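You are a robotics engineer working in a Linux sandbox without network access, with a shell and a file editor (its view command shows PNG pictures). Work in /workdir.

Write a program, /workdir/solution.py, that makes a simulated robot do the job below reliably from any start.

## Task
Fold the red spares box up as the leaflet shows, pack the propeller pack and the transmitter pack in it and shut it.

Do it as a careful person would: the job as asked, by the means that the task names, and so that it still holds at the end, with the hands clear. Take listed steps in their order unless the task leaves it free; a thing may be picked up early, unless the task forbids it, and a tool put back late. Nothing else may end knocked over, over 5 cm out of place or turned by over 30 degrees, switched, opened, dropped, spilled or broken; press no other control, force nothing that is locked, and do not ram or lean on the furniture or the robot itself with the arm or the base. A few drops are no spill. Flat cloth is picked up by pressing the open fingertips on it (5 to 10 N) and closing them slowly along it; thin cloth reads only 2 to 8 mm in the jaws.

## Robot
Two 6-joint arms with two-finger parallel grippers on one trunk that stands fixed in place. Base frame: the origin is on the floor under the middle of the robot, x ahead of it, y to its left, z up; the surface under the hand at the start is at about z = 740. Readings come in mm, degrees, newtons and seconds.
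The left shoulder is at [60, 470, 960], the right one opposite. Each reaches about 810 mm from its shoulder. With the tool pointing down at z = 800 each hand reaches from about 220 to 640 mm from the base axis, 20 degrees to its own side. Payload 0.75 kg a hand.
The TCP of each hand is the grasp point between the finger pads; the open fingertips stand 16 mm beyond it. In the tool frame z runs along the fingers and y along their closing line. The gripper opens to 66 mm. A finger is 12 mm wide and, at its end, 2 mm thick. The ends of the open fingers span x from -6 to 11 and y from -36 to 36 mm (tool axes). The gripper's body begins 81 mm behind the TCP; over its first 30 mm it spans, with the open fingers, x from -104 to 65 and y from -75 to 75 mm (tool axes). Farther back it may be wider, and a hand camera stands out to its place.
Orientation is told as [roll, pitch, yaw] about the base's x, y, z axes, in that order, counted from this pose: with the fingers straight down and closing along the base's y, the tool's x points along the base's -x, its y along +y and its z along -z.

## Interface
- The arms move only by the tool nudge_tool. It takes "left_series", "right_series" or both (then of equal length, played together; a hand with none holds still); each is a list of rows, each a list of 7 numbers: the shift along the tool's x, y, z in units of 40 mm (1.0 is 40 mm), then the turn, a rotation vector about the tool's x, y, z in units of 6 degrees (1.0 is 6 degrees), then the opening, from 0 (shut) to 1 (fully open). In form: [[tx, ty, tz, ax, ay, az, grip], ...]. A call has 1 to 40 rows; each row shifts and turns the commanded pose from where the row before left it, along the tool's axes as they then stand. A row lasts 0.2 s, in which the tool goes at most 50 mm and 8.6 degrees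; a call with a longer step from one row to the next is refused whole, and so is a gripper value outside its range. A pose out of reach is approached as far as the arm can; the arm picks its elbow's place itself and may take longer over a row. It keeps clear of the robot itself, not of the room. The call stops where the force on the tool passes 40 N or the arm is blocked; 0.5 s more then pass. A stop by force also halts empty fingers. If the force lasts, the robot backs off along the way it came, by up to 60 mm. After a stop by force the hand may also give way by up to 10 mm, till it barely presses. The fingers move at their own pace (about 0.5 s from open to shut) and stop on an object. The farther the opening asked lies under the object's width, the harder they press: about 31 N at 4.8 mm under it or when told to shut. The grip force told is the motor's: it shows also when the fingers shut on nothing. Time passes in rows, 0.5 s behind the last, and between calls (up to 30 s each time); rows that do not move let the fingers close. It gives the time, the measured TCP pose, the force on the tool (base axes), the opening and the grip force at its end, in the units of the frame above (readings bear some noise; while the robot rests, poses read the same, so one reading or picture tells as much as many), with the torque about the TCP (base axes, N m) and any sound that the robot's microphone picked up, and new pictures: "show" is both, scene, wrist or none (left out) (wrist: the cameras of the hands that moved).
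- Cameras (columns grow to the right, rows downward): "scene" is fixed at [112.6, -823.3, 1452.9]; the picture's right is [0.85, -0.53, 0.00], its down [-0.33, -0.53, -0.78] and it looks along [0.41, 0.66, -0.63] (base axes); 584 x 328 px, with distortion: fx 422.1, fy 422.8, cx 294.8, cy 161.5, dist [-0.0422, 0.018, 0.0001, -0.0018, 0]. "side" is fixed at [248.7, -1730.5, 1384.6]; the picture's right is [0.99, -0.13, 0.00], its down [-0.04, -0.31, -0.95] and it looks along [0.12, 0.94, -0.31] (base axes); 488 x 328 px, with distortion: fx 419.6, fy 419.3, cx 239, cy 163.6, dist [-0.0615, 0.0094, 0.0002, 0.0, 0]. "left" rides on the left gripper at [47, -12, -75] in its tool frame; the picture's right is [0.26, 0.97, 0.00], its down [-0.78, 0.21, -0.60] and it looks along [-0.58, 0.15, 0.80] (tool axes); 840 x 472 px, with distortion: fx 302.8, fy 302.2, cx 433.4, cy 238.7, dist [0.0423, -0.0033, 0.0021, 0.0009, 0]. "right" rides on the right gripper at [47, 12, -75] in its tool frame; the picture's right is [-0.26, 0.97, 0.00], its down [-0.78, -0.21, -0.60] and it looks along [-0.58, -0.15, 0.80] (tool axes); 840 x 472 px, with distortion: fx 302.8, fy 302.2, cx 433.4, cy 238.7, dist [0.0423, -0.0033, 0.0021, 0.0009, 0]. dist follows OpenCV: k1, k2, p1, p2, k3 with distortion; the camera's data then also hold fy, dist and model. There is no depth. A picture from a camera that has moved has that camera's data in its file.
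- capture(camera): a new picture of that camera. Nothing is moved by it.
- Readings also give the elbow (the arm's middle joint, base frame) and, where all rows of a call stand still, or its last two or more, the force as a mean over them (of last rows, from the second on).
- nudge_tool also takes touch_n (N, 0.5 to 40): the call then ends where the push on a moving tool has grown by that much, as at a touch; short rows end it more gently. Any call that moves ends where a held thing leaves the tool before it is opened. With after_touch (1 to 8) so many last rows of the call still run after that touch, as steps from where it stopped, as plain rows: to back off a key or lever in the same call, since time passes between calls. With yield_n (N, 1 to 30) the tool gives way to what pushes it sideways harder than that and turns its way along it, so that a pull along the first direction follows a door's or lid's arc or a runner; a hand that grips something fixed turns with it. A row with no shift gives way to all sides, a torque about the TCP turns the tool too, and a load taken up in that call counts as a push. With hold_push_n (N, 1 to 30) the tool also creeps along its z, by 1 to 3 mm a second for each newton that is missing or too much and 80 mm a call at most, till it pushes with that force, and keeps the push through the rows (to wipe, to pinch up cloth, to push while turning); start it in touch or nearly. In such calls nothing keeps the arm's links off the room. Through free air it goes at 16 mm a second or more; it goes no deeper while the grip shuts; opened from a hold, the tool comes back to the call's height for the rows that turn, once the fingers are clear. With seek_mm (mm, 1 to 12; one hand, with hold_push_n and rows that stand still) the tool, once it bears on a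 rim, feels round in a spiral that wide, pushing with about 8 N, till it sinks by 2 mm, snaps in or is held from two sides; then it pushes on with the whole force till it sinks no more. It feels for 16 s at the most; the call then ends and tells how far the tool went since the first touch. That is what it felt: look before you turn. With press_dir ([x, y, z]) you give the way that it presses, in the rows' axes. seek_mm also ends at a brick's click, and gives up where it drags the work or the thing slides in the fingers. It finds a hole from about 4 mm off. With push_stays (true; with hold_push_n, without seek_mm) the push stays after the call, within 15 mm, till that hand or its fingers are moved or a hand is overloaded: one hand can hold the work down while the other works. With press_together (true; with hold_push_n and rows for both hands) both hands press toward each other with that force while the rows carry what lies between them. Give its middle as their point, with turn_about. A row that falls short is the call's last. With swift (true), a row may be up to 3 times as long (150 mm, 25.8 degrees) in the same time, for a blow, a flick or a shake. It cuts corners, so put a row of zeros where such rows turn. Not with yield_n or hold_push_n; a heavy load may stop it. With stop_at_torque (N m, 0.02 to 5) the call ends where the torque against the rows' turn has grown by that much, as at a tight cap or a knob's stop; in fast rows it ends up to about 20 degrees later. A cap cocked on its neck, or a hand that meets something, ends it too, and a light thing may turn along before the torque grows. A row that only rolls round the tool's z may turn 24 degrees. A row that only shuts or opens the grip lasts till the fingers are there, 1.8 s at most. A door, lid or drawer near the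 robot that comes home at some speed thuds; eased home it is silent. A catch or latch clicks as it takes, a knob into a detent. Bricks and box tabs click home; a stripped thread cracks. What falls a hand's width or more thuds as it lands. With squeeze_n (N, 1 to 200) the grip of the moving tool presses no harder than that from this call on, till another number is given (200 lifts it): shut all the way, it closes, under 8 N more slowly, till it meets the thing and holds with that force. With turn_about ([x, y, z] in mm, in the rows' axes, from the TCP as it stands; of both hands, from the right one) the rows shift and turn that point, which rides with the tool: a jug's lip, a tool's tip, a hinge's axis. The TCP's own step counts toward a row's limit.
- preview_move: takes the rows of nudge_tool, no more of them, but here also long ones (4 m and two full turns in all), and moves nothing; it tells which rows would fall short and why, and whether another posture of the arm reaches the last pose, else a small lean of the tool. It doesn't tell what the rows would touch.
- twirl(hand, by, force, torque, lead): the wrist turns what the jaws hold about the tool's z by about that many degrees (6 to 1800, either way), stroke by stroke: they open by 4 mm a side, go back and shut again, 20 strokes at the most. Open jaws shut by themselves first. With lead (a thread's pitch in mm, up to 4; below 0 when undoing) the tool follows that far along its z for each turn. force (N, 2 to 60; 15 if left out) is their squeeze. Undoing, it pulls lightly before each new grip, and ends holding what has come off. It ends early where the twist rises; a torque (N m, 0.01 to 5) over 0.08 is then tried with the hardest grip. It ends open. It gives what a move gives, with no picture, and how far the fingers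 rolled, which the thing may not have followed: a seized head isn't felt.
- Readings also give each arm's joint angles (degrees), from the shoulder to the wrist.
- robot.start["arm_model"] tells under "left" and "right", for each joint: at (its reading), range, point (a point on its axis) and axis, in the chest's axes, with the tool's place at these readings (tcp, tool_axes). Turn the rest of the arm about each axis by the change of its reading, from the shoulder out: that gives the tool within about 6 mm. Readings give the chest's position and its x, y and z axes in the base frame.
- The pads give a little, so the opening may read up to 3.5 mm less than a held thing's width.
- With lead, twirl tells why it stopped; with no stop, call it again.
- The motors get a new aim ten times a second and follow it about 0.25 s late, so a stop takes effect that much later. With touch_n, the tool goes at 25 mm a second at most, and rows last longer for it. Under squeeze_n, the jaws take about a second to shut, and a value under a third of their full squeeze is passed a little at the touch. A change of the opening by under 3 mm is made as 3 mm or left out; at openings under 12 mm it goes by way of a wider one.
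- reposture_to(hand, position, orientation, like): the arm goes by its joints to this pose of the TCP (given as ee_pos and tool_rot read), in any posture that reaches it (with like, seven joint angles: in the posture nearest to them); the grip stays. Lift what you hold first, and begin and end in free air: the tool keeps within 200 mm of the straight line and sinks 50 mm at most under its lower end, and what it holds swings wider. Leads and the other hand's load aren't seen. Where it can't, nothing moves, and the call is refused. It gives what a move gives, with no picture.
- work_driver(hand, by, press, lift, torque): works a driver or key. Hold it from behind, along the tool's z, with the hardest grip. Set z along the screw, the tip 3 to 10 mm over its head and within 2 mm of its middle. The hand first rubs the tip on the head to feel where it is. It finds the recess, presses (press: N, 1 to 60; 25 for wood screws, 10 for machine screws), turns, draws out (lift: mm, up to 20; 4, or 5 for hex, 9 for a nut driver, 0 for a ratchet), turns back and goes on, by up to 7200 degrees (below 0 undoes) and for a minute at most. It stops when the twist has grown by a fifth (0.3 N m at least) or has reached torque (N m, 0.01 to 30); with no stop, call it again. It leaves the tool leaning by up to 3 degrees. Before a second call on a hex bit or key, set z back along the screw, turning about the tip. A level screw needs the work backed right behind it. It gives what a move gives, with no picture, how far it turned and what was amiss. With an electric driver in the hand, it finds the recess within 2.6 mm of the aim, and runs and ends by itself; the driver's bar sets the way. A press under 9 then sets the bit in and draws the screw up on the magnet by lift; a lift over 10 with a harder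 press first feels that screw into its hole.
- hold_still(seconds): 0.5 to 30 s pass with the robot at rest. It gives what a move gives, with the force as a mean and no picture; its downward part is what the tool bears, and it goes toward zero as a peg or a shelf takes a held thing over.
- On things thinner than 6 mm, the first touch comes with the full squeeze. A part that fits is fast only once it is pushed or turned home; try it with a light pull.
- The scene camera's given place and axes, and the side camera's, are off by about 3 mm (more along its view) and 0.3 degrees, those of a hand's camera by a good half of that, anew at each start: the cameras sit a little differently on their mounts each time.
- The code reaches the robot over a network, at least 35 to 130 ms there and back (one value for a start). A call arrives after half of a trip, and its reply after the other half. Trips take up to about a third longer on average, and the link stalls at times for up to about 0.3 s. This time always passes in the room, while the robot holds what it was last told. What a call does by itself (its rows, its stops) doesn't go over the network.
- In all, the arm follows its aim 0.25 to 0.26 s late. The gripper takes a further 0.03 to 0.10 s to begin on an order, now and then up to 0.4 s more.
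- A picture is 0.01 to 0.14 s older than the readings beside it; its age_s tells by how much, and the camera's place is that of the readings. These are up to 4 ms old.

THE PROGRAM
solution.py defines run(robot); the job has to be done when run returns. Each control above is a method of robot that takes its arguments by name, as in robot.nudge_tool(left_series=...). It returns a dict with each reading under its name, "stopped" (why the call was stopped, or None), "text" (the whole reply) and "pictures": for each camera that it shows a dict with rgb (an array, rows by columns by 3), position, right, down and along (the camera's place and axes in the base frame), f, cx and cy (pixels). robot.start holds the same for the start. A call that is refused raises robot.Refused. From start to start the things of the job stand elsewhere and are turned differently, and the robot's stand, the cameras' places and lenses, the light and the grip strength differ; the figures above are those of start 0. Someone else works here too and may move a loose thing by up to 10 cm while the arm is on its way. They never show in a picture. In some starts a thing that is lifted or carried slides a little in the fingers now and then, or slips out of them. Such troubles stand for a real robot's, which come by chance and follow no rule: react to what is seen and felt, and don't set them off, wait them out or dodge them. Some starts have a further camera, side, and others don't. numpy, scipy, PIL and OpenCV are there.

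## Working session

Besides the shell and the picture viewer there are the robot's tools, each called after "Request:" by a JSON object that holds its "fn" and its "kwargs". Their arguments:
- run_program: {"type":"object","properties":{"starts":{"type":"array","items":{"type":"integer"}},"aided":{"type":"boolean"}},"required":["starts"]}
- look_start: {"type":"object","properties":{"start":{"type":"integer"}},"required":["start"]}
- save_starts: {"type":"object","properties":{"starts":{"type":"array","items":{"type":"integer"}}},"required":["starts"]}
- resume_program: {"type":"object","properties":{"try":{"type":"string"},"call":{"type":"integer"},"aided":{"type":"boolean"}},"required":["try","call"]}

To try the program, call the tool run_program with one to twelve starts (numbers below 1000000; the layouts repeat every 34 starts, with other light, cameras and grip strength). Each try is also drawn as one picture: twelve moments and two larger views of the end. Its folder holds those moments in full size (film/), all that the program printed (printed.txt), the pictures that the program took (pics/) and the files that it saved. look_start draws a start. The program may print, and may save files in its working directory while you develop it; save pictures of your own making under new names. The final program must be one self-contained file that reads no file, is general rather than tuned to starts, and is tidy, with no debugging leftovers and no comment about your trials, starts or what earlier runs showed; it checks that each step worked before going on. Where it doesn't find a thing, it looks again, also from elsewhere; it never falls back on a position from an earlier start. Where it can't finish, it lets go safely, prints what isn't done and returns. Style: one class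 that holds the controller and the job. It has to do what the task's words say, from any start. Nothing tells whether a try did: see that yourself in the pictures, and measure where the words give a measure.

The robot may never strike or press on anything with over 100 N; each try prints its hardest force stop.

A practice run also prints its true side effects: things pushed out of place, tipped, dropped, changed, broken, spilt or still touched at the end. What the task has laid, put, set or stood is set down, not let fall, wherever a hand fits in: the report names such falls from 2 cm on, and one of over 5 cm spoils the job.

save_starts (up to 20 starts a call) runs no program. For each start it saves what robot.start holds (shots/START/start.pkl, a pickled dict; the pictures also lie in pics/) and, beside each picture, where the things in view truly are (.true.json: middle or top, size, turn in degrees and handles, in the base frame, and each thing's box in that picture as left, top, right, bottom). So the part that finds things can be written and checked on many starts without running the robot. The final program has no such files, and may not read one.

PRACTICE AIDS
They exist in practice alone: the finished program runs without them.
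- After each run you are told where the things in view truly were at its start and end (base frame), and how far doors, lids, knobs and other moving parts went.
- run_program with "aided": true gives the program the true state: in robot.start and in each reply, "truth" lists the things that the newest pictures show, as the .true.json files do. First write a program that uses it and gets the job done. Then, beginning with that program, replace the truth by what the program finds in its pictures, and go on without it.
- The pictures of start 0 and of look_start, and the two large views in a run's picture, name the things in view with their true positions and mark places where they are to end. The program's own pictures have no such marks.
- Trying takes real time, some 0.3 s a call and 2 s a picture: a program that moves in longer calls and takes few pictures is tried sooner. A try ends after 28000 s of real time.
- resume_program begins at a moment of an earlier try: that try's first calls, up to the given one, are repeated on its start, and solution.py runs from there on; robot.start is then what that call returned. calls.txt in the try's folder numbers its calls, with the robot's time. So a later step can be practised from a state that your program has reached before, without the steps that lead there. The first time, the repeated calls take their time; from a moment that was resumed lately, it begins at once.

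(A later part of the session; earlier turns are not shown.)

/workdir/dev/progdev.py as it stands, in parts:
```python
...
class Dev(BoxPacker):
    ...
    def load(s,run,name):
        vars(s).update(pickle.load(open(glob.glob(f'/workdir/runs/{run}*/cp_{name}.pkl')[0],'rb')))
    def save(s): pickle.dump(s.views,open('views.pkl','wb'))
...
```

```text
truly, parts that move: red spares box inner wall turns from 90 (shut) to 0 (open) degrees: -0 at the start, -0.3 to 109 on the way, 96.4 at the end; red spares box wall top turns from 90 (shut) to 0 (open) degrees: -0 at the start, -0.1 to 97.4 on the way, 82.8 at the end; red spares box right front ear turns from 90 (shut) to 0 (open) degrees: -0 at the start, -42.4 to 150.9 on the way, 89.6 at the end; red spares box front wall turns from 90 (shut) to 0 (open) degrees: -0 at the start, -0.7 to 90.8 on the way, 89.5 at the end; red spares box back wall turns from 90 (shut) to 0 (open) degrees: -0 at the start, -0.9 to 90.5 on the way, 87.6 at the end; red spares box right side turns from 90 (shut) to 0 (open) degrees: 0 at the start, 0 to 150.2 on the way, 89.9 at the end; red spares box left front ear turns from 90 (shut) to 0 (open) degrees: -0 at the start, -68.4 to 150.4 on the way, 89.6 at the end; red spares box right back ear turns from 90 (shut) to 0 (open) degrees: 0 at the start, -42.4 to 156.2 on the way, 89.5 at the end
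Done: find the blank.
Done: lay the packs aside.
Done: bring the blank within reach.
Done: fold the far side.
Done: fold the near side.
Done: fold the back ears.
Done: fold the front ears.
Done: fold and lock the front wall.
Done: fold the far wing.
Done: fold the near wing.
Done: fold the flap.
Done: check the back ears.
Done: fold the back wall.
Done: pack the propeller pack.
Done: pack the transmitter pack.
Done: shut the lid.
The box is folded, packed and shut.

start 1037: the program ran to its end; ended at 2038 s after 891 calls; force stops 1, the hardest at 40 N; side effects: none; picture: runs/081_start1037/film.png
truly, at the start (base frame, mm): red spares box middle [361.0, -15.0, 741.0], turned 180.0 degrees; propeller pack middle [392.0, 272.0, 749.0], turned -150.0 degrees; red spares box inside top [361.0, -17.0, 743.0], turned 180.0 degrees; transmitter pack middle [654.0, 157.0, 749.0], turned 97.0 degrees; red spares box right side middle [249.0, -15.0, 741.0], turned to 0.0 degrees (shut 90.0, open 0.0); red spares box right back ear middle [249.0, -122.0, 741.0], turned to 0.0 degrees (shut 90.0, open 0.0); red spares box inner wall middle [361.0, 150.0, 741.0], turned to -0.0 degrees (shut 90.0, open 0.0); red spares box back wall middle [361.0, -122.0, 741.0], turned to -0.0 degrees (shut 90.0, open 0.0); red spares box wall top middle [361.0, 121.0, 741.0], turned to -0.0 degrees (shut 90.0, open 0.0); red spares box right front ear middle [249.0, 93.0, 741.0], turned to -0.0 degrees (shut 90.0, open 0.0); red spares box front wall middle [361.0, 92.0, 741.0], turned to -0.0 degrees (shut 90.0, open 0.0); red spares box left front ear middle [473.0, 92.0, 741.0], turned to -0.0 degrees (shut 90.0, open 0.0); red spares box right lid wing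 middle [259.0, -227.0, 741.0], turned to 0.0 degrees (shut 90.0, open 0.0); red spares box lid middle [361.0, -224.0, 741.0], turned to 0.0 degrees (shut 90.0, open 0.0); red spares box left side middle [473.0, -15.0, 741.0], turned to 0.0 degrees (shut 90.0, open 0.0); red spares box left back ear middle [473.0, -122.0, 741.0], turned to 0.0 degrees (shut 90.0, open 0.0)
truly, at the end (base frame, mm): red spares box middle [380.0, 76.0, 741.0], turned -178.0 degrees; propeller pack middle [381.0, 101.0, 752.0], turned -179.0 degrees; red spares box inside top [380.0, 75.0, 743.0], turned -178.0 degrees; transmitter pack middle [383.0, 39.0, 752.0], turned -179.0 degrees; red spares box wall top middle [378.0, 155.0, 793.0], turned to 82.6 degrees (shut 90.0, open 0.0); red spares box front wall middle [378.0, 158.0, 767.0], turned to 89.5 degrees (shut 90.0, open 0.0); red spares box right front ear middle [321.0, 153.0, 767.0], turned to 89.6 degrees (shut 90.0, open 0.0); red spares box inner wall middle [378.0, 151.0, 768.0], turned to 96.5 degrees (shut 90.0, open 0.0); red spares box lid flap middle [378.0, 146.0, 769.0], turned to 86.6 degrees (shut 90.0, open 0.0); red spares box left front ear middle [435.0, 156.0, 767.0], turned to 89.6 degrees (shut 90.0, open 0.0); red spares box lid middle [381.0, 69.0, 791.0], turned to 93.1 degrees (shut 90.0, open 0.0); red spares box right lid wing middle [298.0, 70.0, 772.0], turned to 89.9 degrees (shut 90.0, open 0.0); red spares box right side middle [294.0, 74.0, 767.0], turned to 89.9 degrees (shut 90.0, open 0.0); red spares box left lid wing middle [460.0, 75.0, 772.0], turned to 96.1 degrees (shut 90.0, open 0.0); red spares box left side middle [467.0, 79.0, 767.0], turned to 89.9 degrees (shut 90.0, open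 0.0); red spares box back wall middle [383.0, -6.0, 767.0], turned to 87.6 degrees (shut 90.0, open 0.0)
truly, parts that move: red spares box right side turns from 90 (shut) to 0 (open) degrees: 0 at the start, 0 to 151.9 on the way, 89.9 at the end; red spares box right back ear turns from 90 (shut) to 0 (open) degrees: 0 at the start, -48.9 to 155.5 on the way, 89.5 at the end; red spares box inner wall turns from 90 (shut) to 0 (open) degrees: -0 at the start, -0.1 to 108.4 on the way, 96.5 at the end; red spares box back wall turns from 90 (shut) to 0 (open) degrees: -0 at the start, -1.3 to 90.5 on the way, 87.6 at the end; red spares box wall top turns from 90 (shut) to 0 (open) degrees: -0 at the start, -0.1 to 97.3 on the way, 82.6 at the end; red spares box right front ear turns from 90 (shut) to 0 (open) degrees: -0 at the start, -49 to 152.5 on the way, 89.6 at the end; red spares box front wall turns from 90 (shut) to 0 (open) degrees: -0 at the start, -0.4 to 90.6 on the way, 89.5 at the end; red spares box left front ear turns from 90 (shut) to 0 (open) degrees: -0 at the start, -52.7 to 151.6 on the way, 89.6 at the end
Done: find the blank.
Done: lay the packs aside.
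Done: bring the blank within reach.
Done: fold the far side.
Done: fold the near side.
Done: fold the back ears.
Done: fold the front ears.
Setback in "fold and lock the front wall": stopped in row 4 (left hand): the force on the tool passed its limit at 40 N (the readings are from after the stop); the commanded pose is now the measured one
Done: fold and lock the front wall.
Done: fold the far wing.
Done: fold the near wing.
Done: fold the flap.
Done: check the back ears.
Done: fold the back wall.
Done: pack the propeller pack.
Done: pack the transmitter pack.
Done: shut the lid.
The box is folded, packed and shut.

start 1038: the program ran to its end; ended at 2093 s after 960 calls; force stops 0; side effects: none; picture: runs/081_start1038/film.png
truly, at the start (base frame, mm): red spares box middle [433.0, -203.0, 741.0], turned -164.0 degrees; propeller pack middle [355.0, 113.0, 749.0], turned -39.0 degrees; red spares box inside top [434.0, -204.0, 743.0], turned -164.0 degrees; transmitter pack middle [507.0, 98.0, 749.0], turned -11.0 degrees; red spares box right side middle [325.0, -233.0, 741.0], turned to 0.0 degrees (shut 90.0, open 0.0); red spares box right front ear middle [297.0, -129.0, 741.0], turned to -0.0 degrees (shut 90.0, open 0.0); red spares box right back ear middle [354.0, -336.0, 741.0], turned to 0.0 degrees (shut 90.0, open 0.0); red spares box front wall middle [405.0, -99.0, 741.0], turned to -0.0 degrees (shut 90.0, open 0.0); red spares box back wall middle [462.0, -306.0, 741.0], turned to -0.0 degrees (shut 90.0, open 0.0); red spares box wall top middle [397.0, -72.0, 741.0], turned to -0.0 degrees (shut 90.0, open 0.0); red spares box inner wall middle [389.0, -44.0, 741.0], turned to -0.0 degrees (shut 90.0, open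 0.0); red spares box left side middle [541.0, -172.0, 741.0], turned to 0.0 degrees (shut 90.0, open 0.0); red spares box right lid wing middle [393.0, -435.0, 741.0], turned to 0.0 degrees (shut 90.0, open 0.0); red spares box left front ear middle [512.0, -69.0, 741.0], turned to -0.0 degrees (shut 90.0, open 0.0); red spares box left back ear middle [570.0, -275.0, 741.0], turned to 0.0 degrees (shut 90.0, open 0.0); red spares box lid middle [490.0, -404.0, 741.0], turned to 0.0 degrees (shut 90.0, open 0.0)
truly, at the end (base frame, mm): red spares box middle [383.0, 80.0, 741.0], turned -179.0 degrees; propeller pack middle [384.0, 106.0, 752.0], turned 1.0 degrees; red spares box inside top [383.0, 78.0, 743.0], turned -179.0 degrees; transmitter pack middle [387.0, 43.0, 752.0], turned 1.0 degrees; red spares box wall top middle [382.0, 158.0, 793.0], turned to 82.0 degrees (shut 90.0, open 0.0); red spares box front wall middle [382.0, 161.0, 767.0], turned to 89.5 degrees (shut 90.0, open 0.0); red spares box right front ear middle [324.0, 157.0, 767.0], turned to 89.6 degrees (shut 90.0, open 0.0); red spares box inner wall middle [382.0, 154.0, 768.0], turned to 97.1 degrees (shut 90.0, open 0.0); red spares box lid flap middle [382.0, 150.0, 768.0], turned to 86.1 degrees (shut 90.0, open 0.0); red spares box left front ear middle [439.0, 159.0, 767.0], turned to 89.6 degrees (shut 90.0, open 0.0); red spares box lid middle [383.0, 73.0, 791.0], turned to 93.7 degrees (shut 90.0, open 0.0); red spares box right lid wing middle [301.0, 74.0, 771.0], turned to 90.1 degrees (shut 90.0, open 0.0); red spares box right side middle [297.0, 78.0, 767.0], turned to 89.7 degrees (shut 90.0, open 0.0); red spares box left lid wing middle [462.0, 77.0, 771.0], turned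 to 98.5 degrees (shut 90.0, open 0.0); red spares box left side middle [470.0, 81.0, 767.0], turned to 89.9 degrees (shut 90.0, open 0.0); red spares box right back ear middle [326.0, 0.0, 767.0], turned to 89.5 degrees (shut 90.0, open 0.0)
truly, parts that move: red spares box right side turns from 90 (shut) to 0 (open) degrees: 0 at the start, 0 to 150.5 on the way, 89.7 at the end; red spares box right front ear turns from 90 (shut) to 0 (open) degrees: -0 at the start, -43.8 to 152.6 on the way, 89.6 at the end; red spares box right back ear turns from 90 (shut) to 0 (open) degrees: 0 at the start, -43.8 to 156 on the way, 89.5 at the end; red spares box front wall turns from 90 (shut) to 0 (open) degrees: -0 at the start, -0.2 to 90.7 on the way, 89.5 at the end; red spares box back wall turns from 90 (shut) to 0 (open) degrees: -0 at the start, -1.3 to 90.5 on the way, 87.6 at the end; red spares box wall top turns from 90 (shut) to 0 (open) degrees: -0 at the start, -0.1 to 97.8 on the way, 82 at the end; red spares box inner wall turns from 90 (shut) to 0 (open) degrees: -0 at the start, -0.3 to 108.9 on the way, 97.1 at the end; red spares box left side turns from 90 (shut) to 0 (open) degrees: 0 at the start, 0 to 157.8 on the way, 89.9 at the end
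Done: find the blank.
Done: lay the packs aside.
Done: bring the blank within reach.
Done: fold the far side.
Done: fold the near side.
Done: fold the back ears.
Done: fold the front ears.
Done: fold and lock the front wall.
Done: fold the far wing.
Done: fold the near wing.
Done: fold the flap.
Done: check the back ears.
Done: fold the back wall.
Done: pack the propeller pack.
Done: pack the transmitter pack.
Done: shut the lid.
The box is folded, packed and shut.

start 1039: the program ran to its end; ended at 1985 s after 907 calls; force stops 0; side effects: none; picture: runs/081_start1039/film.png
truly, at the start (base frame, mm): red spares box middle [275.0, -72.0, 741.0], turned -167.0 degrees; propeller pack middle [358.0, 225.0, 749.0], turned 77.0 degrees; red spares box inside top [275.0, -74.0, 743.0], turned -167.0 degrees; transmitter pack middle [497.0, 49.0, 749.0], turned 176.0 degrees; red spares box left back ear middle [408.0, -151.0, 741.0], turned to 0.0 degrees (shut 90.0, open 0.0); red spares box back wall middle [299.0, -177.0, 741.0], turned to -0.0 degrees (shut 90.0, open 0.0); red spares box left side middle [384.0, -47.0, 741.0], turned to 0.0 degrees (shut 90.0, open 0.0); red spares box left lid wing middle [422.0, -257.0, 741.0], turned to 0.0 degrees (shut 90.0, open 0.0); red spares box lid middle [322.0, -276.0, 741.0], turned to 0.0 degrees (shut 90.0, open 0.0); red spares box front wall middle [251.0, 32.0, 741.0], turned to -0.0 degrees (shut 90.0, open 0.0); red spares box left front ear middle [360.0, 57.0, 741.0], turned to -0.0 degrees (shut 90.0, open 0.0); red spares box right back ear middle [190.0, -202.0, 741.0], turned to 0.0 degrees (shut 90.0, open 0.0); red spares box right side middle [166.0, -97.0, 741.0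], turned to 0.0 degrees (shut 90.0, open 0.0); red spares box wall top middle [245.0, 60.0, 741.0], turned to -0.0 degrees (shut 90.0, open 0.0); red spares box right lid wing middle [223.0, -302.0, 741.0], turned to 0.0 degrees (shut 90.0, open 0.0); red spares box inner wall middle [238.0, 88.0, 741.0], turned to -0.0 degrees (shut 90.0, open 0.0)
truly, at the end (base frame, mm): red spares box middle [384.0, 86.0, 741.0], turned -178.0 degrees; propeller pack middle [387.0, 110.0, 752.0], turned 2.0 degrees; red spares box inside top [385.0, 85.0, 743.0], turned -178.0 degrees; transmitter pack middle [389.0, 49.0, 752.0], turned -178.0 degrees; red spares box wall top middle [381.0, 165.0, 793.0], turned to 87.6 degrees (shut 90.0, open 0.0); red spares box front wall middle [381.0, 168.0, 767.0], turned to 89.4 degrees (shut 90.0, open 0.0); red spares box right front ear middle [324.0, 162.0, 767.0], turned to 89.6 degrees (shut 90.0, open 0.0); red spares box inner wall middle [381.0, 161.0, 768.0], turned to 91.6 degrees (shut 90.0, open 0.0); red spares box lid flap middle [382.0, 157.0, 767.0], turned to 85.7 degrees (shut 90.0, open 0.0); red spares box left front ear middle [438.0, 167.0, 767.0], turned to 89.6 degrees (shut 90.0, open 0.0); red spares box lid middle [385.0, 79.0, 790.0], turned to 94.0 degrees (shut 90.0, open 0.0); red spares box right lid wing middle [303.0, 79.0, 770.0], turned to 90.9 degrees (shut 90.0, open 0.0); red spares box right side middle [298.0, 83.0, 767.0], turned to 89.9 degrees (shut 90.0, open 0.0); red spares box left lid wing middle [464.0, 85.0, 771.0], turned to 97.6 degrees (shut 90.0, open 0.0); red spares box left side middle [471.0, 90.0, 767.0], turned to 90.0 degrees (shut 90.0, open 0.0); leaflet middle [655.0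, -259.0, 873.0], turned -82.0 degrees
truly, parts that move: red spares box left back ear turns from 90 (shut) to 0 (open) degrees: 0 at the start, -58.6 to 156.6 on the way, 89.5 at the end; red spares box back wall turns from 90 (shut) to 0 (open) degrees: -0 at the start, -1.1 to 90.5 on the way, 87.7 at the end; red spares box left side turns from 90 (shut) to 0 (open) degrees: 0 at the start, 0 to 154.8 on the way, 90 at the end; red spares box left lid wing turns from 90 (shut) to 0 (open) degrees: 0 at the start, 0 to 166.8 on the way, 97.6 at the end; red spares box lid turns from 90 (shut) to 0 (open) degrees: 0 at the start, -1.2 to 94 on the way, 94 at the end; red spares box front wall turns from 90 (shut) to 0 (open) degrees: -0 at the start, -0.4 to 90.7 on the way, 89.4 at the end; red spares box left front ear turns from 90 (shut) to 0 (open) degrees: -0 at the start, -58.6 to 151.8 on the way, 89.6 at the end; red spares box right back ear turns from 90 (shut) to 0 (open) degrees: 0 at the start, -52.3 to 155.8 on the way, 89.5 at the end
Done: find the blank.
Done: lay the packs aside.
Done: bring the blank within reach.
Done: fold the far side.
Done: fold the near side.
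Done: fold the back ears.
Done: fold the front ears.
Done: fold and lock the front wall.
Done: fold the far wing.
Done: fold the near wing.
Done: fold the flap.
Done: check the back ears.
Done: fold the back wall.
Done: pack the propeller pack.
Done: pack the transmitter pack.
Done: shut the lid.
The box is folded, packed and shut.

start 1040: the program ran to its end; ended at 1957 s after 885 calls; force stops 0; side effects: none; picture: runs/081_start1040/film.png
truly, at the start (base frame, mm): red spares box middle [283.0, -68.0, 741.0], turned -172.0 degrees; propeller pack middle [446.0, 272.0, 749.0], turned -82.0 degrees; red spares box inside top [283.0, -70.0, 743.0], turned -172.0 degrees; transmitter pack middle [305.0, 185.0, 749.0], turned 75.0 degrees; red spares box left side middle [394.0, -52.0, 741.0], turned to 0.0 degrees (shut 90.0, open 0.0); red spares box left back ear middle [409.0, -158.0, 741.0], turned to 0.0 degrees (shut 90.0, open 0.0); red spares box back wall middle [298.0, -174.0, 741.0], turned to -0.0 degrees (shut 90.0, open 0.0); red spares box left front ear middle [378.0, 54.0, 741.0], turned to -0.0 degrees (shut 90.0, open 0.0); red spares box front wall middle [268.0, 38.0, 741.0], turned to -0.0 degrees (shut 90.0, open 0.0); red spares box wall top middle [264.0, 67.0, 741.0], turned to -0.0 degrees (shut 90.0, open 0.0); red spares box right side middle [172.0, -84.0, 741.0], turned to 0.0 degrees (shut 90.0, open 0.0); red spares box inner wall middle [260.0, 95.0, 741.0], turned to 0.0 degrees (shut 90.0, open 0.0); red spares box right back ear middle [187.0, -189.0, 741.0], turned to 0.0 degrees (shut 90.0, open 0.0); red spares box left lid wing middle [413.0, -264.0, 741.0], turned to 0.0 degrees (shut 90.0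, open 0.0); red spares box lid middle [312.0, -275.0, 741.0], turned to 0.0 degrees (shut 90.0, open 0.0); red spares box right front ear middle [157.0, 23.0, 741.0], turned to -0.0 degrees (shut 90.0, open 0.0)
truly, at the end (base frame, mm): red spares box middle [384.0, 83.0, 741.0], turned -179.0 degrees; propeller pack middle [383.0, 108.0, 752.0], turned 0.0 degrees; red spares box inside top [384.0, 81.0, 743.0], turned -179.0 degrees; transmitter pack middle [384.0, 46.0, 752.0], turned 0.0 degrees; red spares box wall top middle [384.0, 161.0, 793.0], turned to 81.9 degrees (shut 90.0, open 0.0); red spares box right front ear middle [326.0, 160.0, 767.0], turned to 89.6 degrees (shut 90.0, open 0.0); red spares box front wall middle [384.0, 164.0, 767.0], turned to 89.5 degrees (shut 90.0, open 0.0); red spares box inner wall middle [384.0, 157.0, 768.0], turned to 97.2 degrees (shut 90.0, open 0.0); red spares box lid flap middle [384.0, 153.0, 768.0], turned to 86.0 degrees (shut 90.0, open 0.0); red spares box left front ear middle [441.0, 162.0, 767.0], turned to 89.6 degrees (shut 90.0, open 0.0); red spares box lid middle [384.0, 75.0, 791.0], turned to 93.8 degrees (shut 90.0, open 0.0); red spares box right lid wing middle [302.0, 77.0, 771.0], turned to 89.6 degrees (shut 90.0, open 0.0); red spares box right side middle [298.0, 82.0, 767.0], turned to 89.6 degrees (shut 90.0, open 0.0); red spares box left lid wing middle [464.0, 79.0, 771.0], turned to 96.1 degrees (shut 90.0, open 0.0); red spares box left side middle [471.0, 83.0, 767.0], turned to 89.6 degrees (shut 90.0, open 0.0); red spares box back wall middle [385.0, 0.0, 767.0], turned to 87.6 degrees (shut 90.0, open 0.0)
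truly, parts that move: red spares box left side turns from 90 (shut) to 0 (open) degrees: 0 at the start, 0 to 147.4 on the way, 89.6 at the end; red spares box left back ear turns from 90 (shut) to 0 (open) degrees: 0 at the start, -30.4 to 156.6 on the way, 89.4 at the end; red spares box back wall turns from 90 (shut) to 0 (open) degrees: -0 at the start, -1.3 to 90.5 on the way, 87.6 at the end; red spares box left front ear turns from 90 (shut) to 0 (open) degrees: -0 at the start, -30.4 to 150.4 on the way, 89.6 at the end; red spares box front wall turns from 90 (shut) to 0 (open) degrees: -0 at the start, -0.5 to 90.8 on the way, 89.5 at the end; red spares box wall top turns from 90 (shut) to 0 (open) degrees: -0 at the start, -0.1 to 97.4 on the way, 81.9 at the end; red spares box right side turns from 90 (shut) to 0 (open) degrees: 0 at the start, 0 to 150.3 on the way, 89.6 at the end; red spares box inner wall turns from 90 (shut) to 0 (open) degrees: 0 at the start, -0.4 to 109.2 on the way, 97.2 at the end
Done: find the blank.
Done: lay the packs aside.
Done: bring the blank within reach.
Done: fold the far side.
Done: fold the near side.
Done: fold the back ears.
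Done: fold the front ears.
Done: fold and lock the front wall.
Done: fold the far wing.
Done: fold the near wing.
Done: fold the flap.
Done: check the back ears.
Done: fold the back wall.
Done: pack the propeller pack.
Done: pack the transmitter pack.
Done: shut the lid.
The box is folded, packed and shut.

start 1041: the program ran to its end; ended at 2042 s after 922 calls; force stops 0; side effects: none; picture: runs/081_start1041/film.png
truly, at the start (base frame, mm): red spares box middle [385.0, -5.0, 741.0], turned 167.0 degrees; propeller pack middle [381.0, 248.0, 749.0], turned 151.0 degrees; red spares box inside top [385.0, -7.0, 743.0], turned 167.0 degrees; transmitter pack middle [587.0, 132.0, 749.0], turned -147.0 degrees; red spares box inner wall middle [423.0, 155.0, 741.0], turned to -0.0 degrees (shut 90.0, open 0.0); red spares box wall top middle [416.0, 127.0, 741.0], turned to -0.0 degrees (shut 90.0, open 0.0); red spares box right front ear middle [300.0, 125.0, 741.0], turned to -0.0 degrees (shut 90.0, open 0.0); red spares box front wall middle [409.0, 99.0, 741.0], turned to -0.0 degrees (shut 90.0, open 0.0); red spares box left front ear middle [519.0, 74.0, 741.0], turned to -0.0 degrees (shut 90.0, open 0.0); red spares box right side middle [276.0, 20.0, 741.0], turned to -0.0 degrees (shut 90.0, open 0.0); red spares box right back ear middle [252.0, -84.0, 741.0], turned to 0.0 degrees (shut 90.0, open 0.0); red spares box back wall middle [361.0, -110.0, 741.0], turned to -0.0 degrees (shut 90.0, open 0.0); red spares box right lid wing middle [238.0, -189.0, 741.0], turned to 0.0 degrees (shut 90.0, open 0.0); red spares box left side middle [494.0, -31.0, 741.0], turned to 0.0 degrees (shut 90.0, open 0.0); red spares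 box lid middle [338.0, -209.0, 741.0], turned to 0.0 degrees (shut 90.0, open 0.0); red spares box left back ear middle [470.0, -135.0, 741.0], turned to 0.0 degrees (shut 90.0, open 0.0)
truly, at the end (base frame, mm): red spares box middle [383.0, 84.0, 741.0], turned -178.0 degrees; propeller pack middle [387.0, 110.0, 752.0], turned -178.0 degrees; red spares box inside top [383.0, 83.0, 743.0], turned -178.0 degrees; transmitter pack middle [386.0, 47.0, 752.0], turned -177.0 degrees; red spares box wall top middle [381.0, 163.0, 793.0], turned to 82.0 degrees (shut 90.0, open 0.0); red spares box right front ear middle [324.0, 161.0, 767.0], turned to 89.6 degrees (shut 90.0, open 0.0); red spares box front wall middle [381.0, 166.0, 767.0], turned to 89.5 degrees (shut 90.0, open 0.0); red spares box inner wall middle [381.0, 159.0, 768.0], turned to 97.1 degrees (shut 90.0, open 0.0); red spares box lid flap middle [381.0, 154.0, 769.0], turned to 86.5 degrees (shut 90.0, open 0.0); red spares box left front ear middle [438.0, 164.0, 767.0], turned to 89.6 degrees (shut 90.0, open 0.0); red spares box lid middle [384.0, 77.0, 791.0], turned to 93.3 degrees (shut 90.0, open 0.0); red spares box right lid wing middle [301.0, 78.0, 772.0], turned to 89.9 degrees (shut 90.0, open 0.0); red spares box right side middle [297.0, 82.0, 767.0], turned to 89.7 degrees (shut 90.0, open 0.0); red spares box left lid wing middle [463.0, 82.0, 772.0], turned to 97.6 degrees (shut 90.0, open 0.0); red spares box left side middle [470.0, 87.0, 767.0], turned to 89.6 degrees (shut 90.0, open 0.0); red spares box right back ear middle [328.0, 4.0, 767.0], turned to 89.5 degrees (shut 90.0, open 0.0)
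truly, parts that move: red spares box inner wall turns from 90 (shut) to 0 (open) degrees: -0 at the start, -0.2 to 109.7 on the way, 97.1 at the end; red spares box wall top turns from 90 (shut) to 0 (open) degrees: -0 at the start, -0.1 to 97.9 on the way, 82 at the end; red spares box right front ear turns from 90 (shut) to 0 (open) degrees: -0 at the start, -44.2 to 152.3 on the way, 89.6 at the end; red spares box front wall turns from 90 (shut) to 0 (open) degrees: -0 at the start, -0.6 to 90.7 on the way, 89.5 at the end; red spares box left front ear turns from 90 (shut) to 0 (open) degrees: -0 at the start, -47.9 to 150.8 on the way, 89.6 at the end; red spares box right side turns from 90 (shut) to 0 (open) degrees: -0 at the start, -0 to 150.6 on the way, 89.7 at the end; red spares box right back ear turns from 90 (shut) to 0 (open) degrees: 0 at the start, -44.2 to 156.2 on the way, 89.5 at the end; red spares box back wall turns from 90 (shut) to 0 (open) degrees: -0 at the start, -1.3 to 90.5 on the way, 87.6 at the end
Done: find the blank.
Done: lay the packs aside.
Done: bring the blank within reach.
Done: fold the far side.
Done: fold the near side.
Done: fold the back ears.
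Done: fold the front ears.
Done: fold and lock the front wall.
Done: fold the far wing.
Done: fold the near wing.
Done: fold the flap.
Done: check the back ears.
Done: fold the back wall.
Done: pack the propeller pack.
Done: pack the transmitter pack.
Done: shut the lid.
The box is folded, packed and shut.

start 1042: the program ran to its end; ended at 1874 s after 851 calls; force stops 0; side effects: none; picture: runs/081_start1042/film.png
truly, at the start (base frame, mm): red spares box middle [444.0, -284.0, 741.0], turned 174.0 degrees; propeller pack middle [418.0, 110.0, 749.0], turned -99.0 degrees; red spares box inside top [444.0, -286.0, 743.0], turned 174.0 degrees; transmitter pack middle [591.0, -23.0, 749.0], turned -15.0 degrees; thumb nut middle [438.0, 690.0, 751.0], turned 90.0 degrees; thumb nut middle [498.0, 690.0, 751.0], turned 90.0 degrees; red spares box right side middle [332.0, -273.0, 741.0], turned to 0.0 degrees (shut 90.0, open 0.0); red spares box right back ear middle [322.0, -379.0, 741.0], turned to 0.0 degrees (shut 90.0, open 0.0); red spares box back wall middle [433.0, -391.0, 741.0], turned to -0.0 degrees (shut 90.0, open 0.0); red spares box right front ear middle [343.0, -166.0, 741.0], turned to -0.0 degrees (shut 90.0, open 0.0); red spares box front wall middle [455.0, -178.0, 741.0], turned to -0.0 degrees (shut 90.0, open 0.0); red spares box wall top middle [458.0, -149.0, 741.0], turned to -0.0 degrees (shut 90.0, open 0.0); red spares box left side middle [556.0, -296.0, 741.0], turned to 0.0 degrees (shut 90.0, open 0.0); red spares box inner wall middle [461.0, -121.0, 741.0], turned to -0.0 degrees (shut 90.0, open 0.0); red spares box left back ear middle [545.0, -402.0, 741.0], turned to 0.0 degrees (shut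 90.0, open 0.0); red spares box right lid wing middle [321.0, -485.0, 741.0], turned to 0.0 degrees (shut 90.0, open 0.0)
truly, at the end (base frame, mm): red spares box middle [386.0, 87.0, 741.0], turned -179.0 degrees; propeller pack middle [388.0, 113.0, 752.0], turned 1.0 degrees; red spares box inside top [386.0, 85.0, 743.0], turned -179.0 degrees; transmitter pack middle [389.0, 49.0, 752.0], turned 0.0 degrees; red spares box wall top middle [385.0, 165.0, 793.0], turned to 81.5 degrees (shut 90.0, open 0.0); red spares box front wall middle [385.0, 169.0, 767.0], turned to 89.5 degrees (shut 90.0, open 0.0); red spares box right front ear middle [327.0, 164.0, 767.0], turned to 89.6 degrees (shut 90.0, open 0.0); red spares box lid flap middle [385.0, 157.0, 770.0], turned to 86.9 degrees (shut 90.0, open 0.0); red spares box inner wall middle [385.0, 161.0, 768.0], turned to 97.6 degrees (shut 90.0, open 0.0); red spares box left front ear middle [442.0, 166.0, 767.0], turned to 89.6 degrees (shut 90.0, open 0.0); red spares box lid middle [386.0, 80.0, 792.0], turned to 92.9 degrees (shut 90.0, open 0.0); red spares box right lid wing middle [304.0, 82.0, 772.0], turned to 89.8 degrees (shut 90.0, open 0.0); red spares box right side middle [299.0, 86.0, 767.0], turned to 90.0 degrees (shut 90.0, open 0.0); red spares box left lid wing middle [466.0, 84.0, 772.0], turned to 94.8 degrees (shut 90.0, open 0.0); red spares box left side middle [472.0, 88.0, 767.0], turned to 90.0 degrees (shut 90.0, open 0.0); red spares box right back ear middle [329.0, 8.0, 767.0], turned to 89.5 degrees (shut 90.0, open 0.0)
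truly, parts that move: red spares box right side turns from 90 (shut) to 0 (open) degrees: 0 at the start, 0 to 151.2 on the way, 90 at the end; red spares box right back ear turns from 90 (shut) to 0 (open) degrees: 0 at the start, -46.2 to 155.9 on the way, 89.5 at the end; red spares box back wall turns from 90 (shut) to 0 (open) degrees: -0 at the start, -1.1 to 90.5 on the way, 87.6 at the end; red spares box right front ear turns from 90 (shut) to 0 (open) degrees: -0 at the start, -46.3 to 150.8 on the way, 89.6 at the end; red spares box front wall turns from 90 (shut) to 0 (open) degrees: -0 at the start, -0.7 to 90.6 on the way, 89.5 at the end; red spares box wall top turns from 90 (shut) to 0 (open) degrees: -0 at the start, -0.4 to 97.3 on the way, 81.5 at the end; red spares box left side turns from 90 (shut) to 0 (open) degrees: 0 at the start, 0 to 154.2 on the way, 90 at the end; red spares box inner wall turns from 90 (shut) to 0 (open) degrees: -0 at the start, -0.3 to 108.6 on the way, 97.6 at the end
Done: find the blank.
Done: lay the packs aside.
Done: bring the blank within reach.
Done: fold the far side.
Done: fold the near side.
Done: fold the back ears.
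Done: fold the front ears.
Done: fold and lock the front wall.
Done: fold the far wing.
Done: fold the near wing.
Done: fold the flap.
Done: check the back ears.
Done: fold the back wall.
Done: pack the propeller pack.
Done: pack the transmitter pack.
Done: shut the lid.
The box is folded, packed and shut.

start 1043: the program ran to its end; ended at 1993 s after 887 calls; force stops 0; side effects: none; picture: runs/081_start1043/film.png
truly, at the start (base frame, mm): red spares box middle [364.0, -22.0, 741.0], turned 162.0 degrees; propeller pack middle [317.0, 266.0, 749.0], turned 91.0 degrees; red spares box inside top [364.0, -24.0, 743.0], turned 162.0 degrees; transmitter pack middle [484.0, 220.0, 749.0], turned -110.0 degrees; red spares box back wall middle [331.0, -124.0, 741.0], turned to -0.0 degrees (shut 90.0, open 0.0); red spares box right side middle [258.0, 13.0, 741.0], turned to 0.0 degrees (shut 90.0, open 0.0); red spares box left side middle [471.0, -58.0, 741.0], turned to 0.0 degrees (shut 90.0, open 0.0); red spares box right back ear middle [224.0, -89.0, 741.0], turned to 0.0 degrees (shut 90.0, open 0.0); red spares box left back ear middle [437.0, -159.0, 741.0], turned to 0.0 degrees (shut 90.0, open 0.0); red spares box front wall middle [398.0, 79.0, 741.0], turned to -0.0 degrees (shut 90.0, open 0.0); red spares box lid middle [298.0, -221.0, 741.0], turned to 0.0 degrees (shut 90.0, open 0.0); red spares box wall top middle [407.0, 107.0, 741.0], turned to -0.0 degrees (shut 90.0, open 0.0); red spares box right front ear middle [292.0, 115.0, 741.0], turned to -0.0 degrees (shut 90.0, open 0.0); red spares box left front ear middle [504.0, 44.0, 741.0], turned to -0.0 degrees (shut 90.0, open 0.0); red spares box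 right lid wing middle [201.0, -192.0, 741.0], turned to 0.0 degrees (shut 90.0, open 0.0); red spares box left lid wing middle [394.0, -256.0, 741.0], turned to 0.0 degrees (shut 90.0, open 0.0)
truly, at the end (base frame, mm): red spares box middle [384.0, 77.0, 741.0], turned 180.0 degrees; propeller pack middle [386.0, 104.0, 752.0], turned 0.0 degrees; red spares box inside top [384.0, 76.0, 743.0], turned 180.0 degrees; transmitter pack middle [384.0, 42.0, 752.0], turned 179.0 degrees; red spares box wall top middle [385.0, 156.0, 793.0], turned to 82.3 degrees (shut 90.0, open 0.0); red spares box right front ear middle [328.0, 156.0, 767.0], turned to 89.6 degrees (shut 90.0, open 0.0); red spares box front wall middle [385.0, 159.0, 767.0], turned to 89.5 degrees (shut 90.0, open 0.0); red spares box inner wall middle [385.0, 152.0, 768.0], turned to 96.8 degrees (shut 90.0, open 0.0); red spares box lid flap middle [385.0, 148.0, 768.0], turned to 86.1 degrees (shut 90.0, open 0.0); red spares box left front ear middle [442.0, 155.0, 767.0], turned to 89.6 degrees (shut 90.0, open 0.0); red spares box lid middle [384.0, 70.0, 791.0], turned to 93.7 degrees (shut 90.0, open 0.0); red spares box right lid wing middle [302.0, 74.0, 771.0], turned to 90.0 degrees (shut 90.0, open 0.0); red spares box right side middle [298.0, 78.0, 767.0], turned to 90.0 degrees (shut 90.0, open 0.0); red spares box left lid wing middle [464.0, 72.0, 771.0], turned to 96.7 degrees (shut 90.0, open 0.0); red spares box left side middle [470.0, 77.0, 767.0], turned to 91.0 degrees (shut 90.0, open 0.0); red spares box right back ear middle [326.0, -1.0, 767.0], turned to 89.5 degrees (shut 90.0, open 0.0)
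truly, parts that move: red spares box back wall turns from 90 (shut) to 0 (open) degrees: -0 at the start, -1.2 to 90.5 on the way, 87.6 at the end; red spares box right side turns from 90 (shut) to 0 (open) degrees: 0 at the start, 0 to 150.6 on the way, 90 at the end; red spares box left side turns from 90 (shut) to 0 (open) degrees: 0 at the start, 0 to 153.6 on the way, 91 at the end; red spares box right back ear turns from 90 (shut) to 0 (open) degrees: 0 at the start, -44.3 to 155.6 on the way, 89.5 at the end; red spares box left back ear turns from 90 (shut) to 0 (open) degrees: 0 at the start, -54.6 to 155.2 on the way, 89.5 at the end; red spares box front wall turns from 90 (shut) to 0 (open) degrees: -0 at the start, -0.4 to 90.7 on the way, 89.5 at the end; red spares box lid turns from 90 (shut) to 0 (open) degrees: 0 at the start, -1.2 to 93.7 on the way, 93.7 at the end; red spares box wall top turns from 90 (shut) to 0 (open) degrees: -0 at the start, -0.1 to 98.4 on the way, 82.3 at the end
Done: find the blank.
Done: lay the packs aside.
Done: bring the blank within reach.
Done: fold the far side.
Done: fold the near side.
Done: fold the back ears.
Done: fold the front ears.
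Done: fold and lock the front wall.
Done: fold the far wing.
Done: fold the near wing.
Done: fold the flap.
Done: check the back ears.
Done: fold the back wall.
Done: pack the propeller pack.
Done: pack the transmitter pack.
Done: shut the lid.
The box is folded, packed and shut.
```

```bash
cd /workdir && cat runs/081_start1035/printed.txt | cut -c1-250; head -3 runs/081_start1035/calls.txt | cut -c1-300; grep -n -i -E "left the tool|stopped|thud|click" runs/081_start1035/calls.txt | cut -c1-260 | head -20; ls runs/081_start1035/pics | head -60 | tr '\n' ' '; echo; grep -n -i -E "click|sound" solution.py
```

```text
Done: find the blank.
Setback in "lay the packs aside": stopped in row 5 (left hand): the held thing left the tool; the commanded pose is now the measured one
Done: lay the packs aside.
Done: bring the blank within reach.
Done: fold the far side.
Done: fold the near side.
Done: fold the back ears.
Done: fold the front ears.
Setback in "fold and lock the front wall": stopped in row 4 (left hand): the force on the tool passed its limit at 40 N (the readings are from after the stop); the commanded pose is now the measured one
While letting go: left hand out of reach, approached as far as the arm can: row 9 (row 9: joint 5 at its end (1 is at the shoulder); short by 19.0 mm and 0.0 degrees)
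Done: fold and lock the front wall.
Done: fold the far wing.
Done: fold the near wing.
Done: fold the flap.
Done: check the back ears.
Done: fold the back wall.
Done: pack the propeller pack.
Done: pack the transmitter pack.
Done: shut the lid.
The box is folded, packed and shut.
1 1.0 s reposture_to
2 2.4 s reposture_to
3 4.2 s nudge_tool
000_left.json 000_left.png 000_right.json 000_right.png 000_scene.json 000_scene.png 000_side.json 000_side.png 004_left.json 004_left.png 007_left.json 007_left.png 009_left.json 009_left.png 011_right.json 011_right.png 014_right.json 014_right.png 016_right.json 016_right.png 021_left.json 021_left.png 024_left.json 024_left.png 026_left.json 026_left.png 031_right.json 031_right.png 034_right.json 034_right.png 036_right.json 036_right.png 042_left.json 042_left.png 047_left.json 047_left.png 049_left.json 049_left.png 056_left.json 056_left.png 066_left.json 066_left.png 069_left.json 069_left.png 071_left.json 071_left.png 074_left.json 074_left.png 083_left.json 083_left.png 085_left.json 085_left.png 094_left.json 094_left.png 097_left.json 097_left.png 1000_left.json 1000_left.png 1016_left.json 1016_left.png 
1148:        """Takes the inner wall down, squeezes it against the front wall and leans it until its tabs click home."""
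1166:        """Whether both tabs of the inner wall have been heard to click home."""
1167:        return self.heard.count('click') >= 2
1170:        """Folds the front wall up, and its top and the inner wall over the ears, until both tabs have clicked."""
```

View /workdir/runs/081_start1035/film.png

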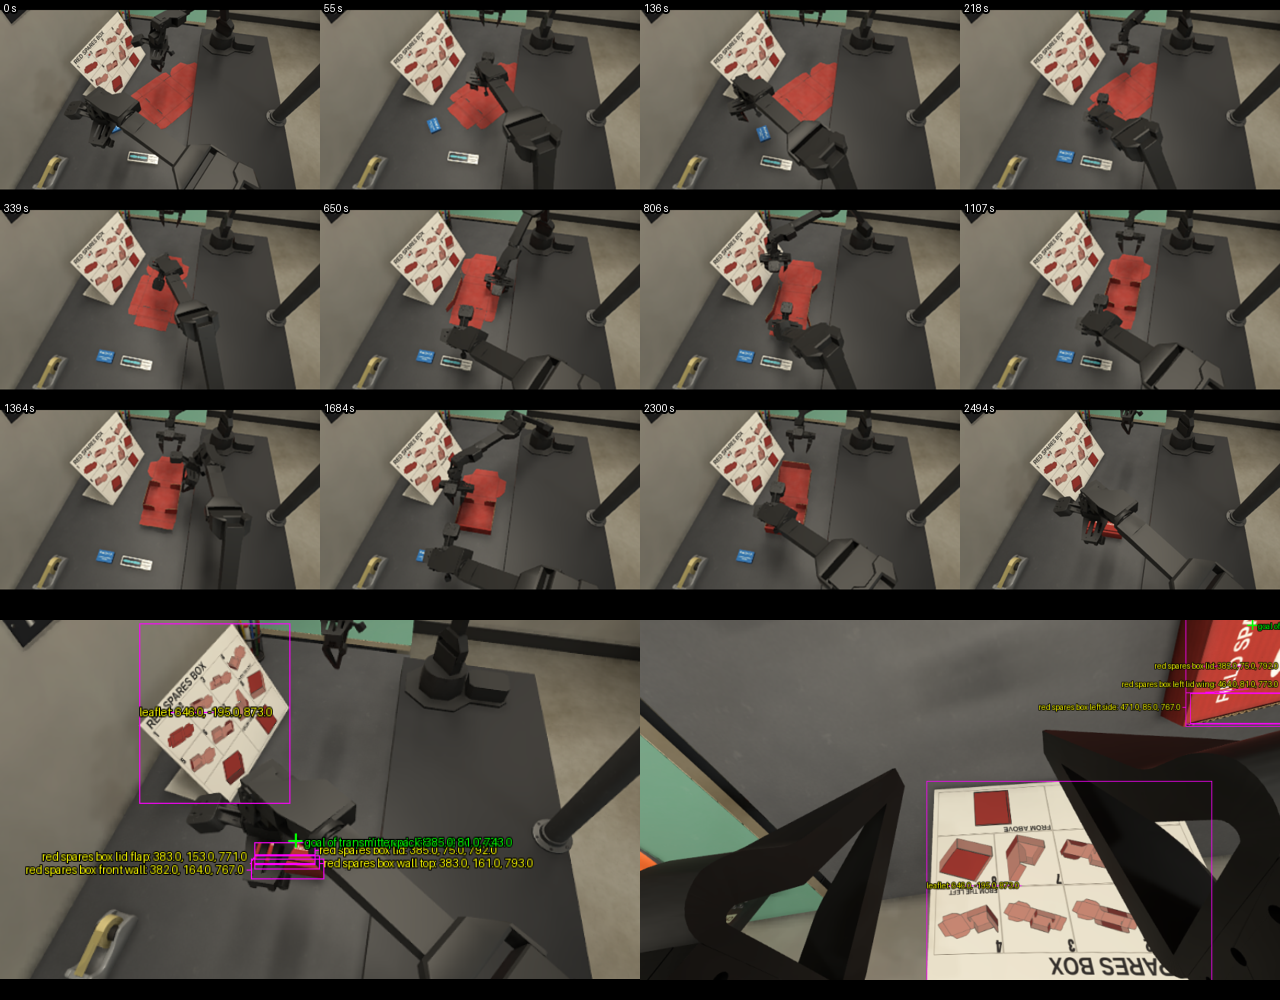

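View /workdir/runs/081_start1033/film.png

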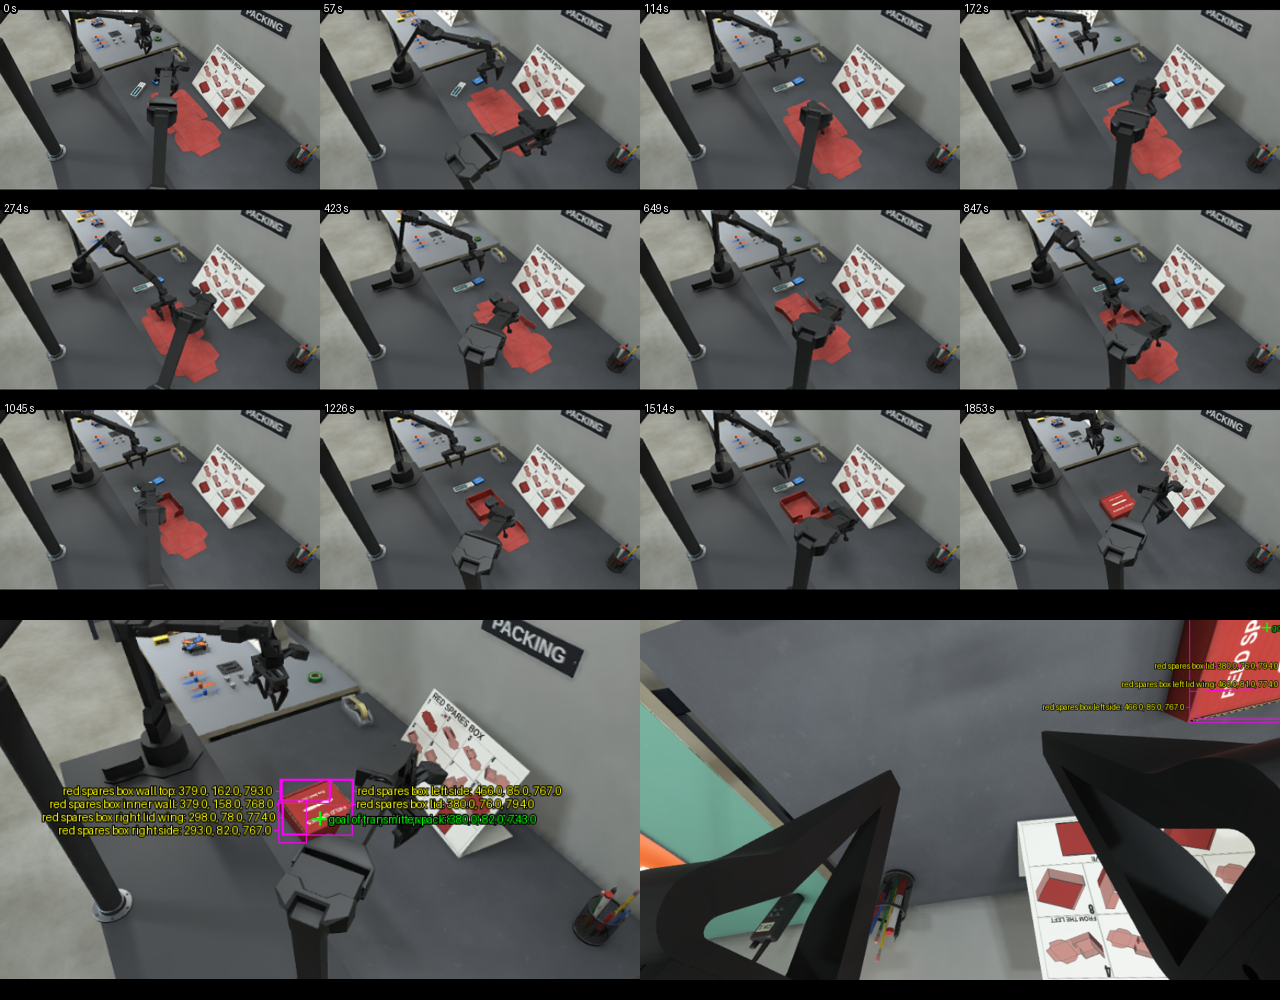

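```bash
cd /workdir && sed -n 40,100p runs/081_start1035/calls.txt | tr '\n' ';'; echo; python3 - <<'E'
from PIL import Image, ImageDraw
import json
ns=['042','047','049','056','066','069','071','074','083']
W=Image.new('RGB',(3*560,3*315))
for i,n in enumerate(ns):
    im=Image.open(f'runs/081_start1035/pics/{n}_left.png').convert('RGB').resize((560,315))
    j=json.load(open(f'runs/081_start1035/pics/{n}_left.json'))
    ImageDraw.Draw(im).text((5,5),n+' '+str([round(v) for v in j.get('position',[0,0,0])]),fill=(255,255,0))
    W.paste(im,((i%3)*560,(i//3)*315))
W.save('/tmp/slip1035.png')
E
grep -n -E "def (carry|lay_aside|pick|take_pack|move_pack|set_down|put|grasp)" solution.py
```

```text
40 66.3 s capture;41 68.3 s nudge_tool;42 70.0 s nudge_tool;43 72.0 s nudge_tool;44 74.2 s nudge_tool;45 74.2 s capture;46 76.1 s nudge_tool;47 77.9 s nudge_tool;48 79.5 s nudge_tool;49 81.2 s nudge_tool;50 83.2 s nudge_tool;51 85.6 s nudge_tool;52 89.4 s nudge_tool;53 89.4 s capture;54 93.1 s nudge_tool;55 93.2 s capture;56 96.9 s nudge_tool;57 97.0 s capture;58 99.5 s nudge_tool;59 99.5 s capture;60 101.9 s nudge_tool;61 103.8 s nudge_tool;62 106.0 s nudge_tool;63 109.2 s nudge_tool;64 111.6 s nudge_tool;65 114.6 s nudge_tool;66 114.7 s capture;67 117.2 s nudge_tool;68 117.2 s capture;69 119.7 s nudge_tool;70 121.7 s nudge_tool;71 123.9 s nudge_tool;72 128.4 s nudge_tool;73 130.8 s nudge_tool;74 133.8 s nudge_tool;75 133.9 s capture;76 136.3 s nudge_tool;77 136.4 s capture;78 138.3 s nudge_tool;79 140.1 s nudge_tool;80 142.1 s nudge_tool;81 144.2 s nudge_tool;82 144.3 s capture;83 146.3 s nudge_tool;84 148.1 s nudge_tool;85 149.5 s nudge_tool;86 152.2 s nudge_tool;87 153.8 s nudge_tool;88 155.3 s reposture_to;89 157.6 s reposture_to;90 159.2 s nudge_tool;91 162.8 s nudge_tool;92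 166.3 s nudge_tool;93 166.4 s capture;94 168.9 s nudge_tool;95 169.0 s capture;96 170.9 s nudge_tool;97 172.7 s nudge_tool;98 174.6 s nudge_tool;99 176.8 s nudge_tool;100 176.8 s capture;
895:    def carry(self, x, y):
1415:    def take_pack(self, name):
1433:    def move_pack(self, name, place, height):
```

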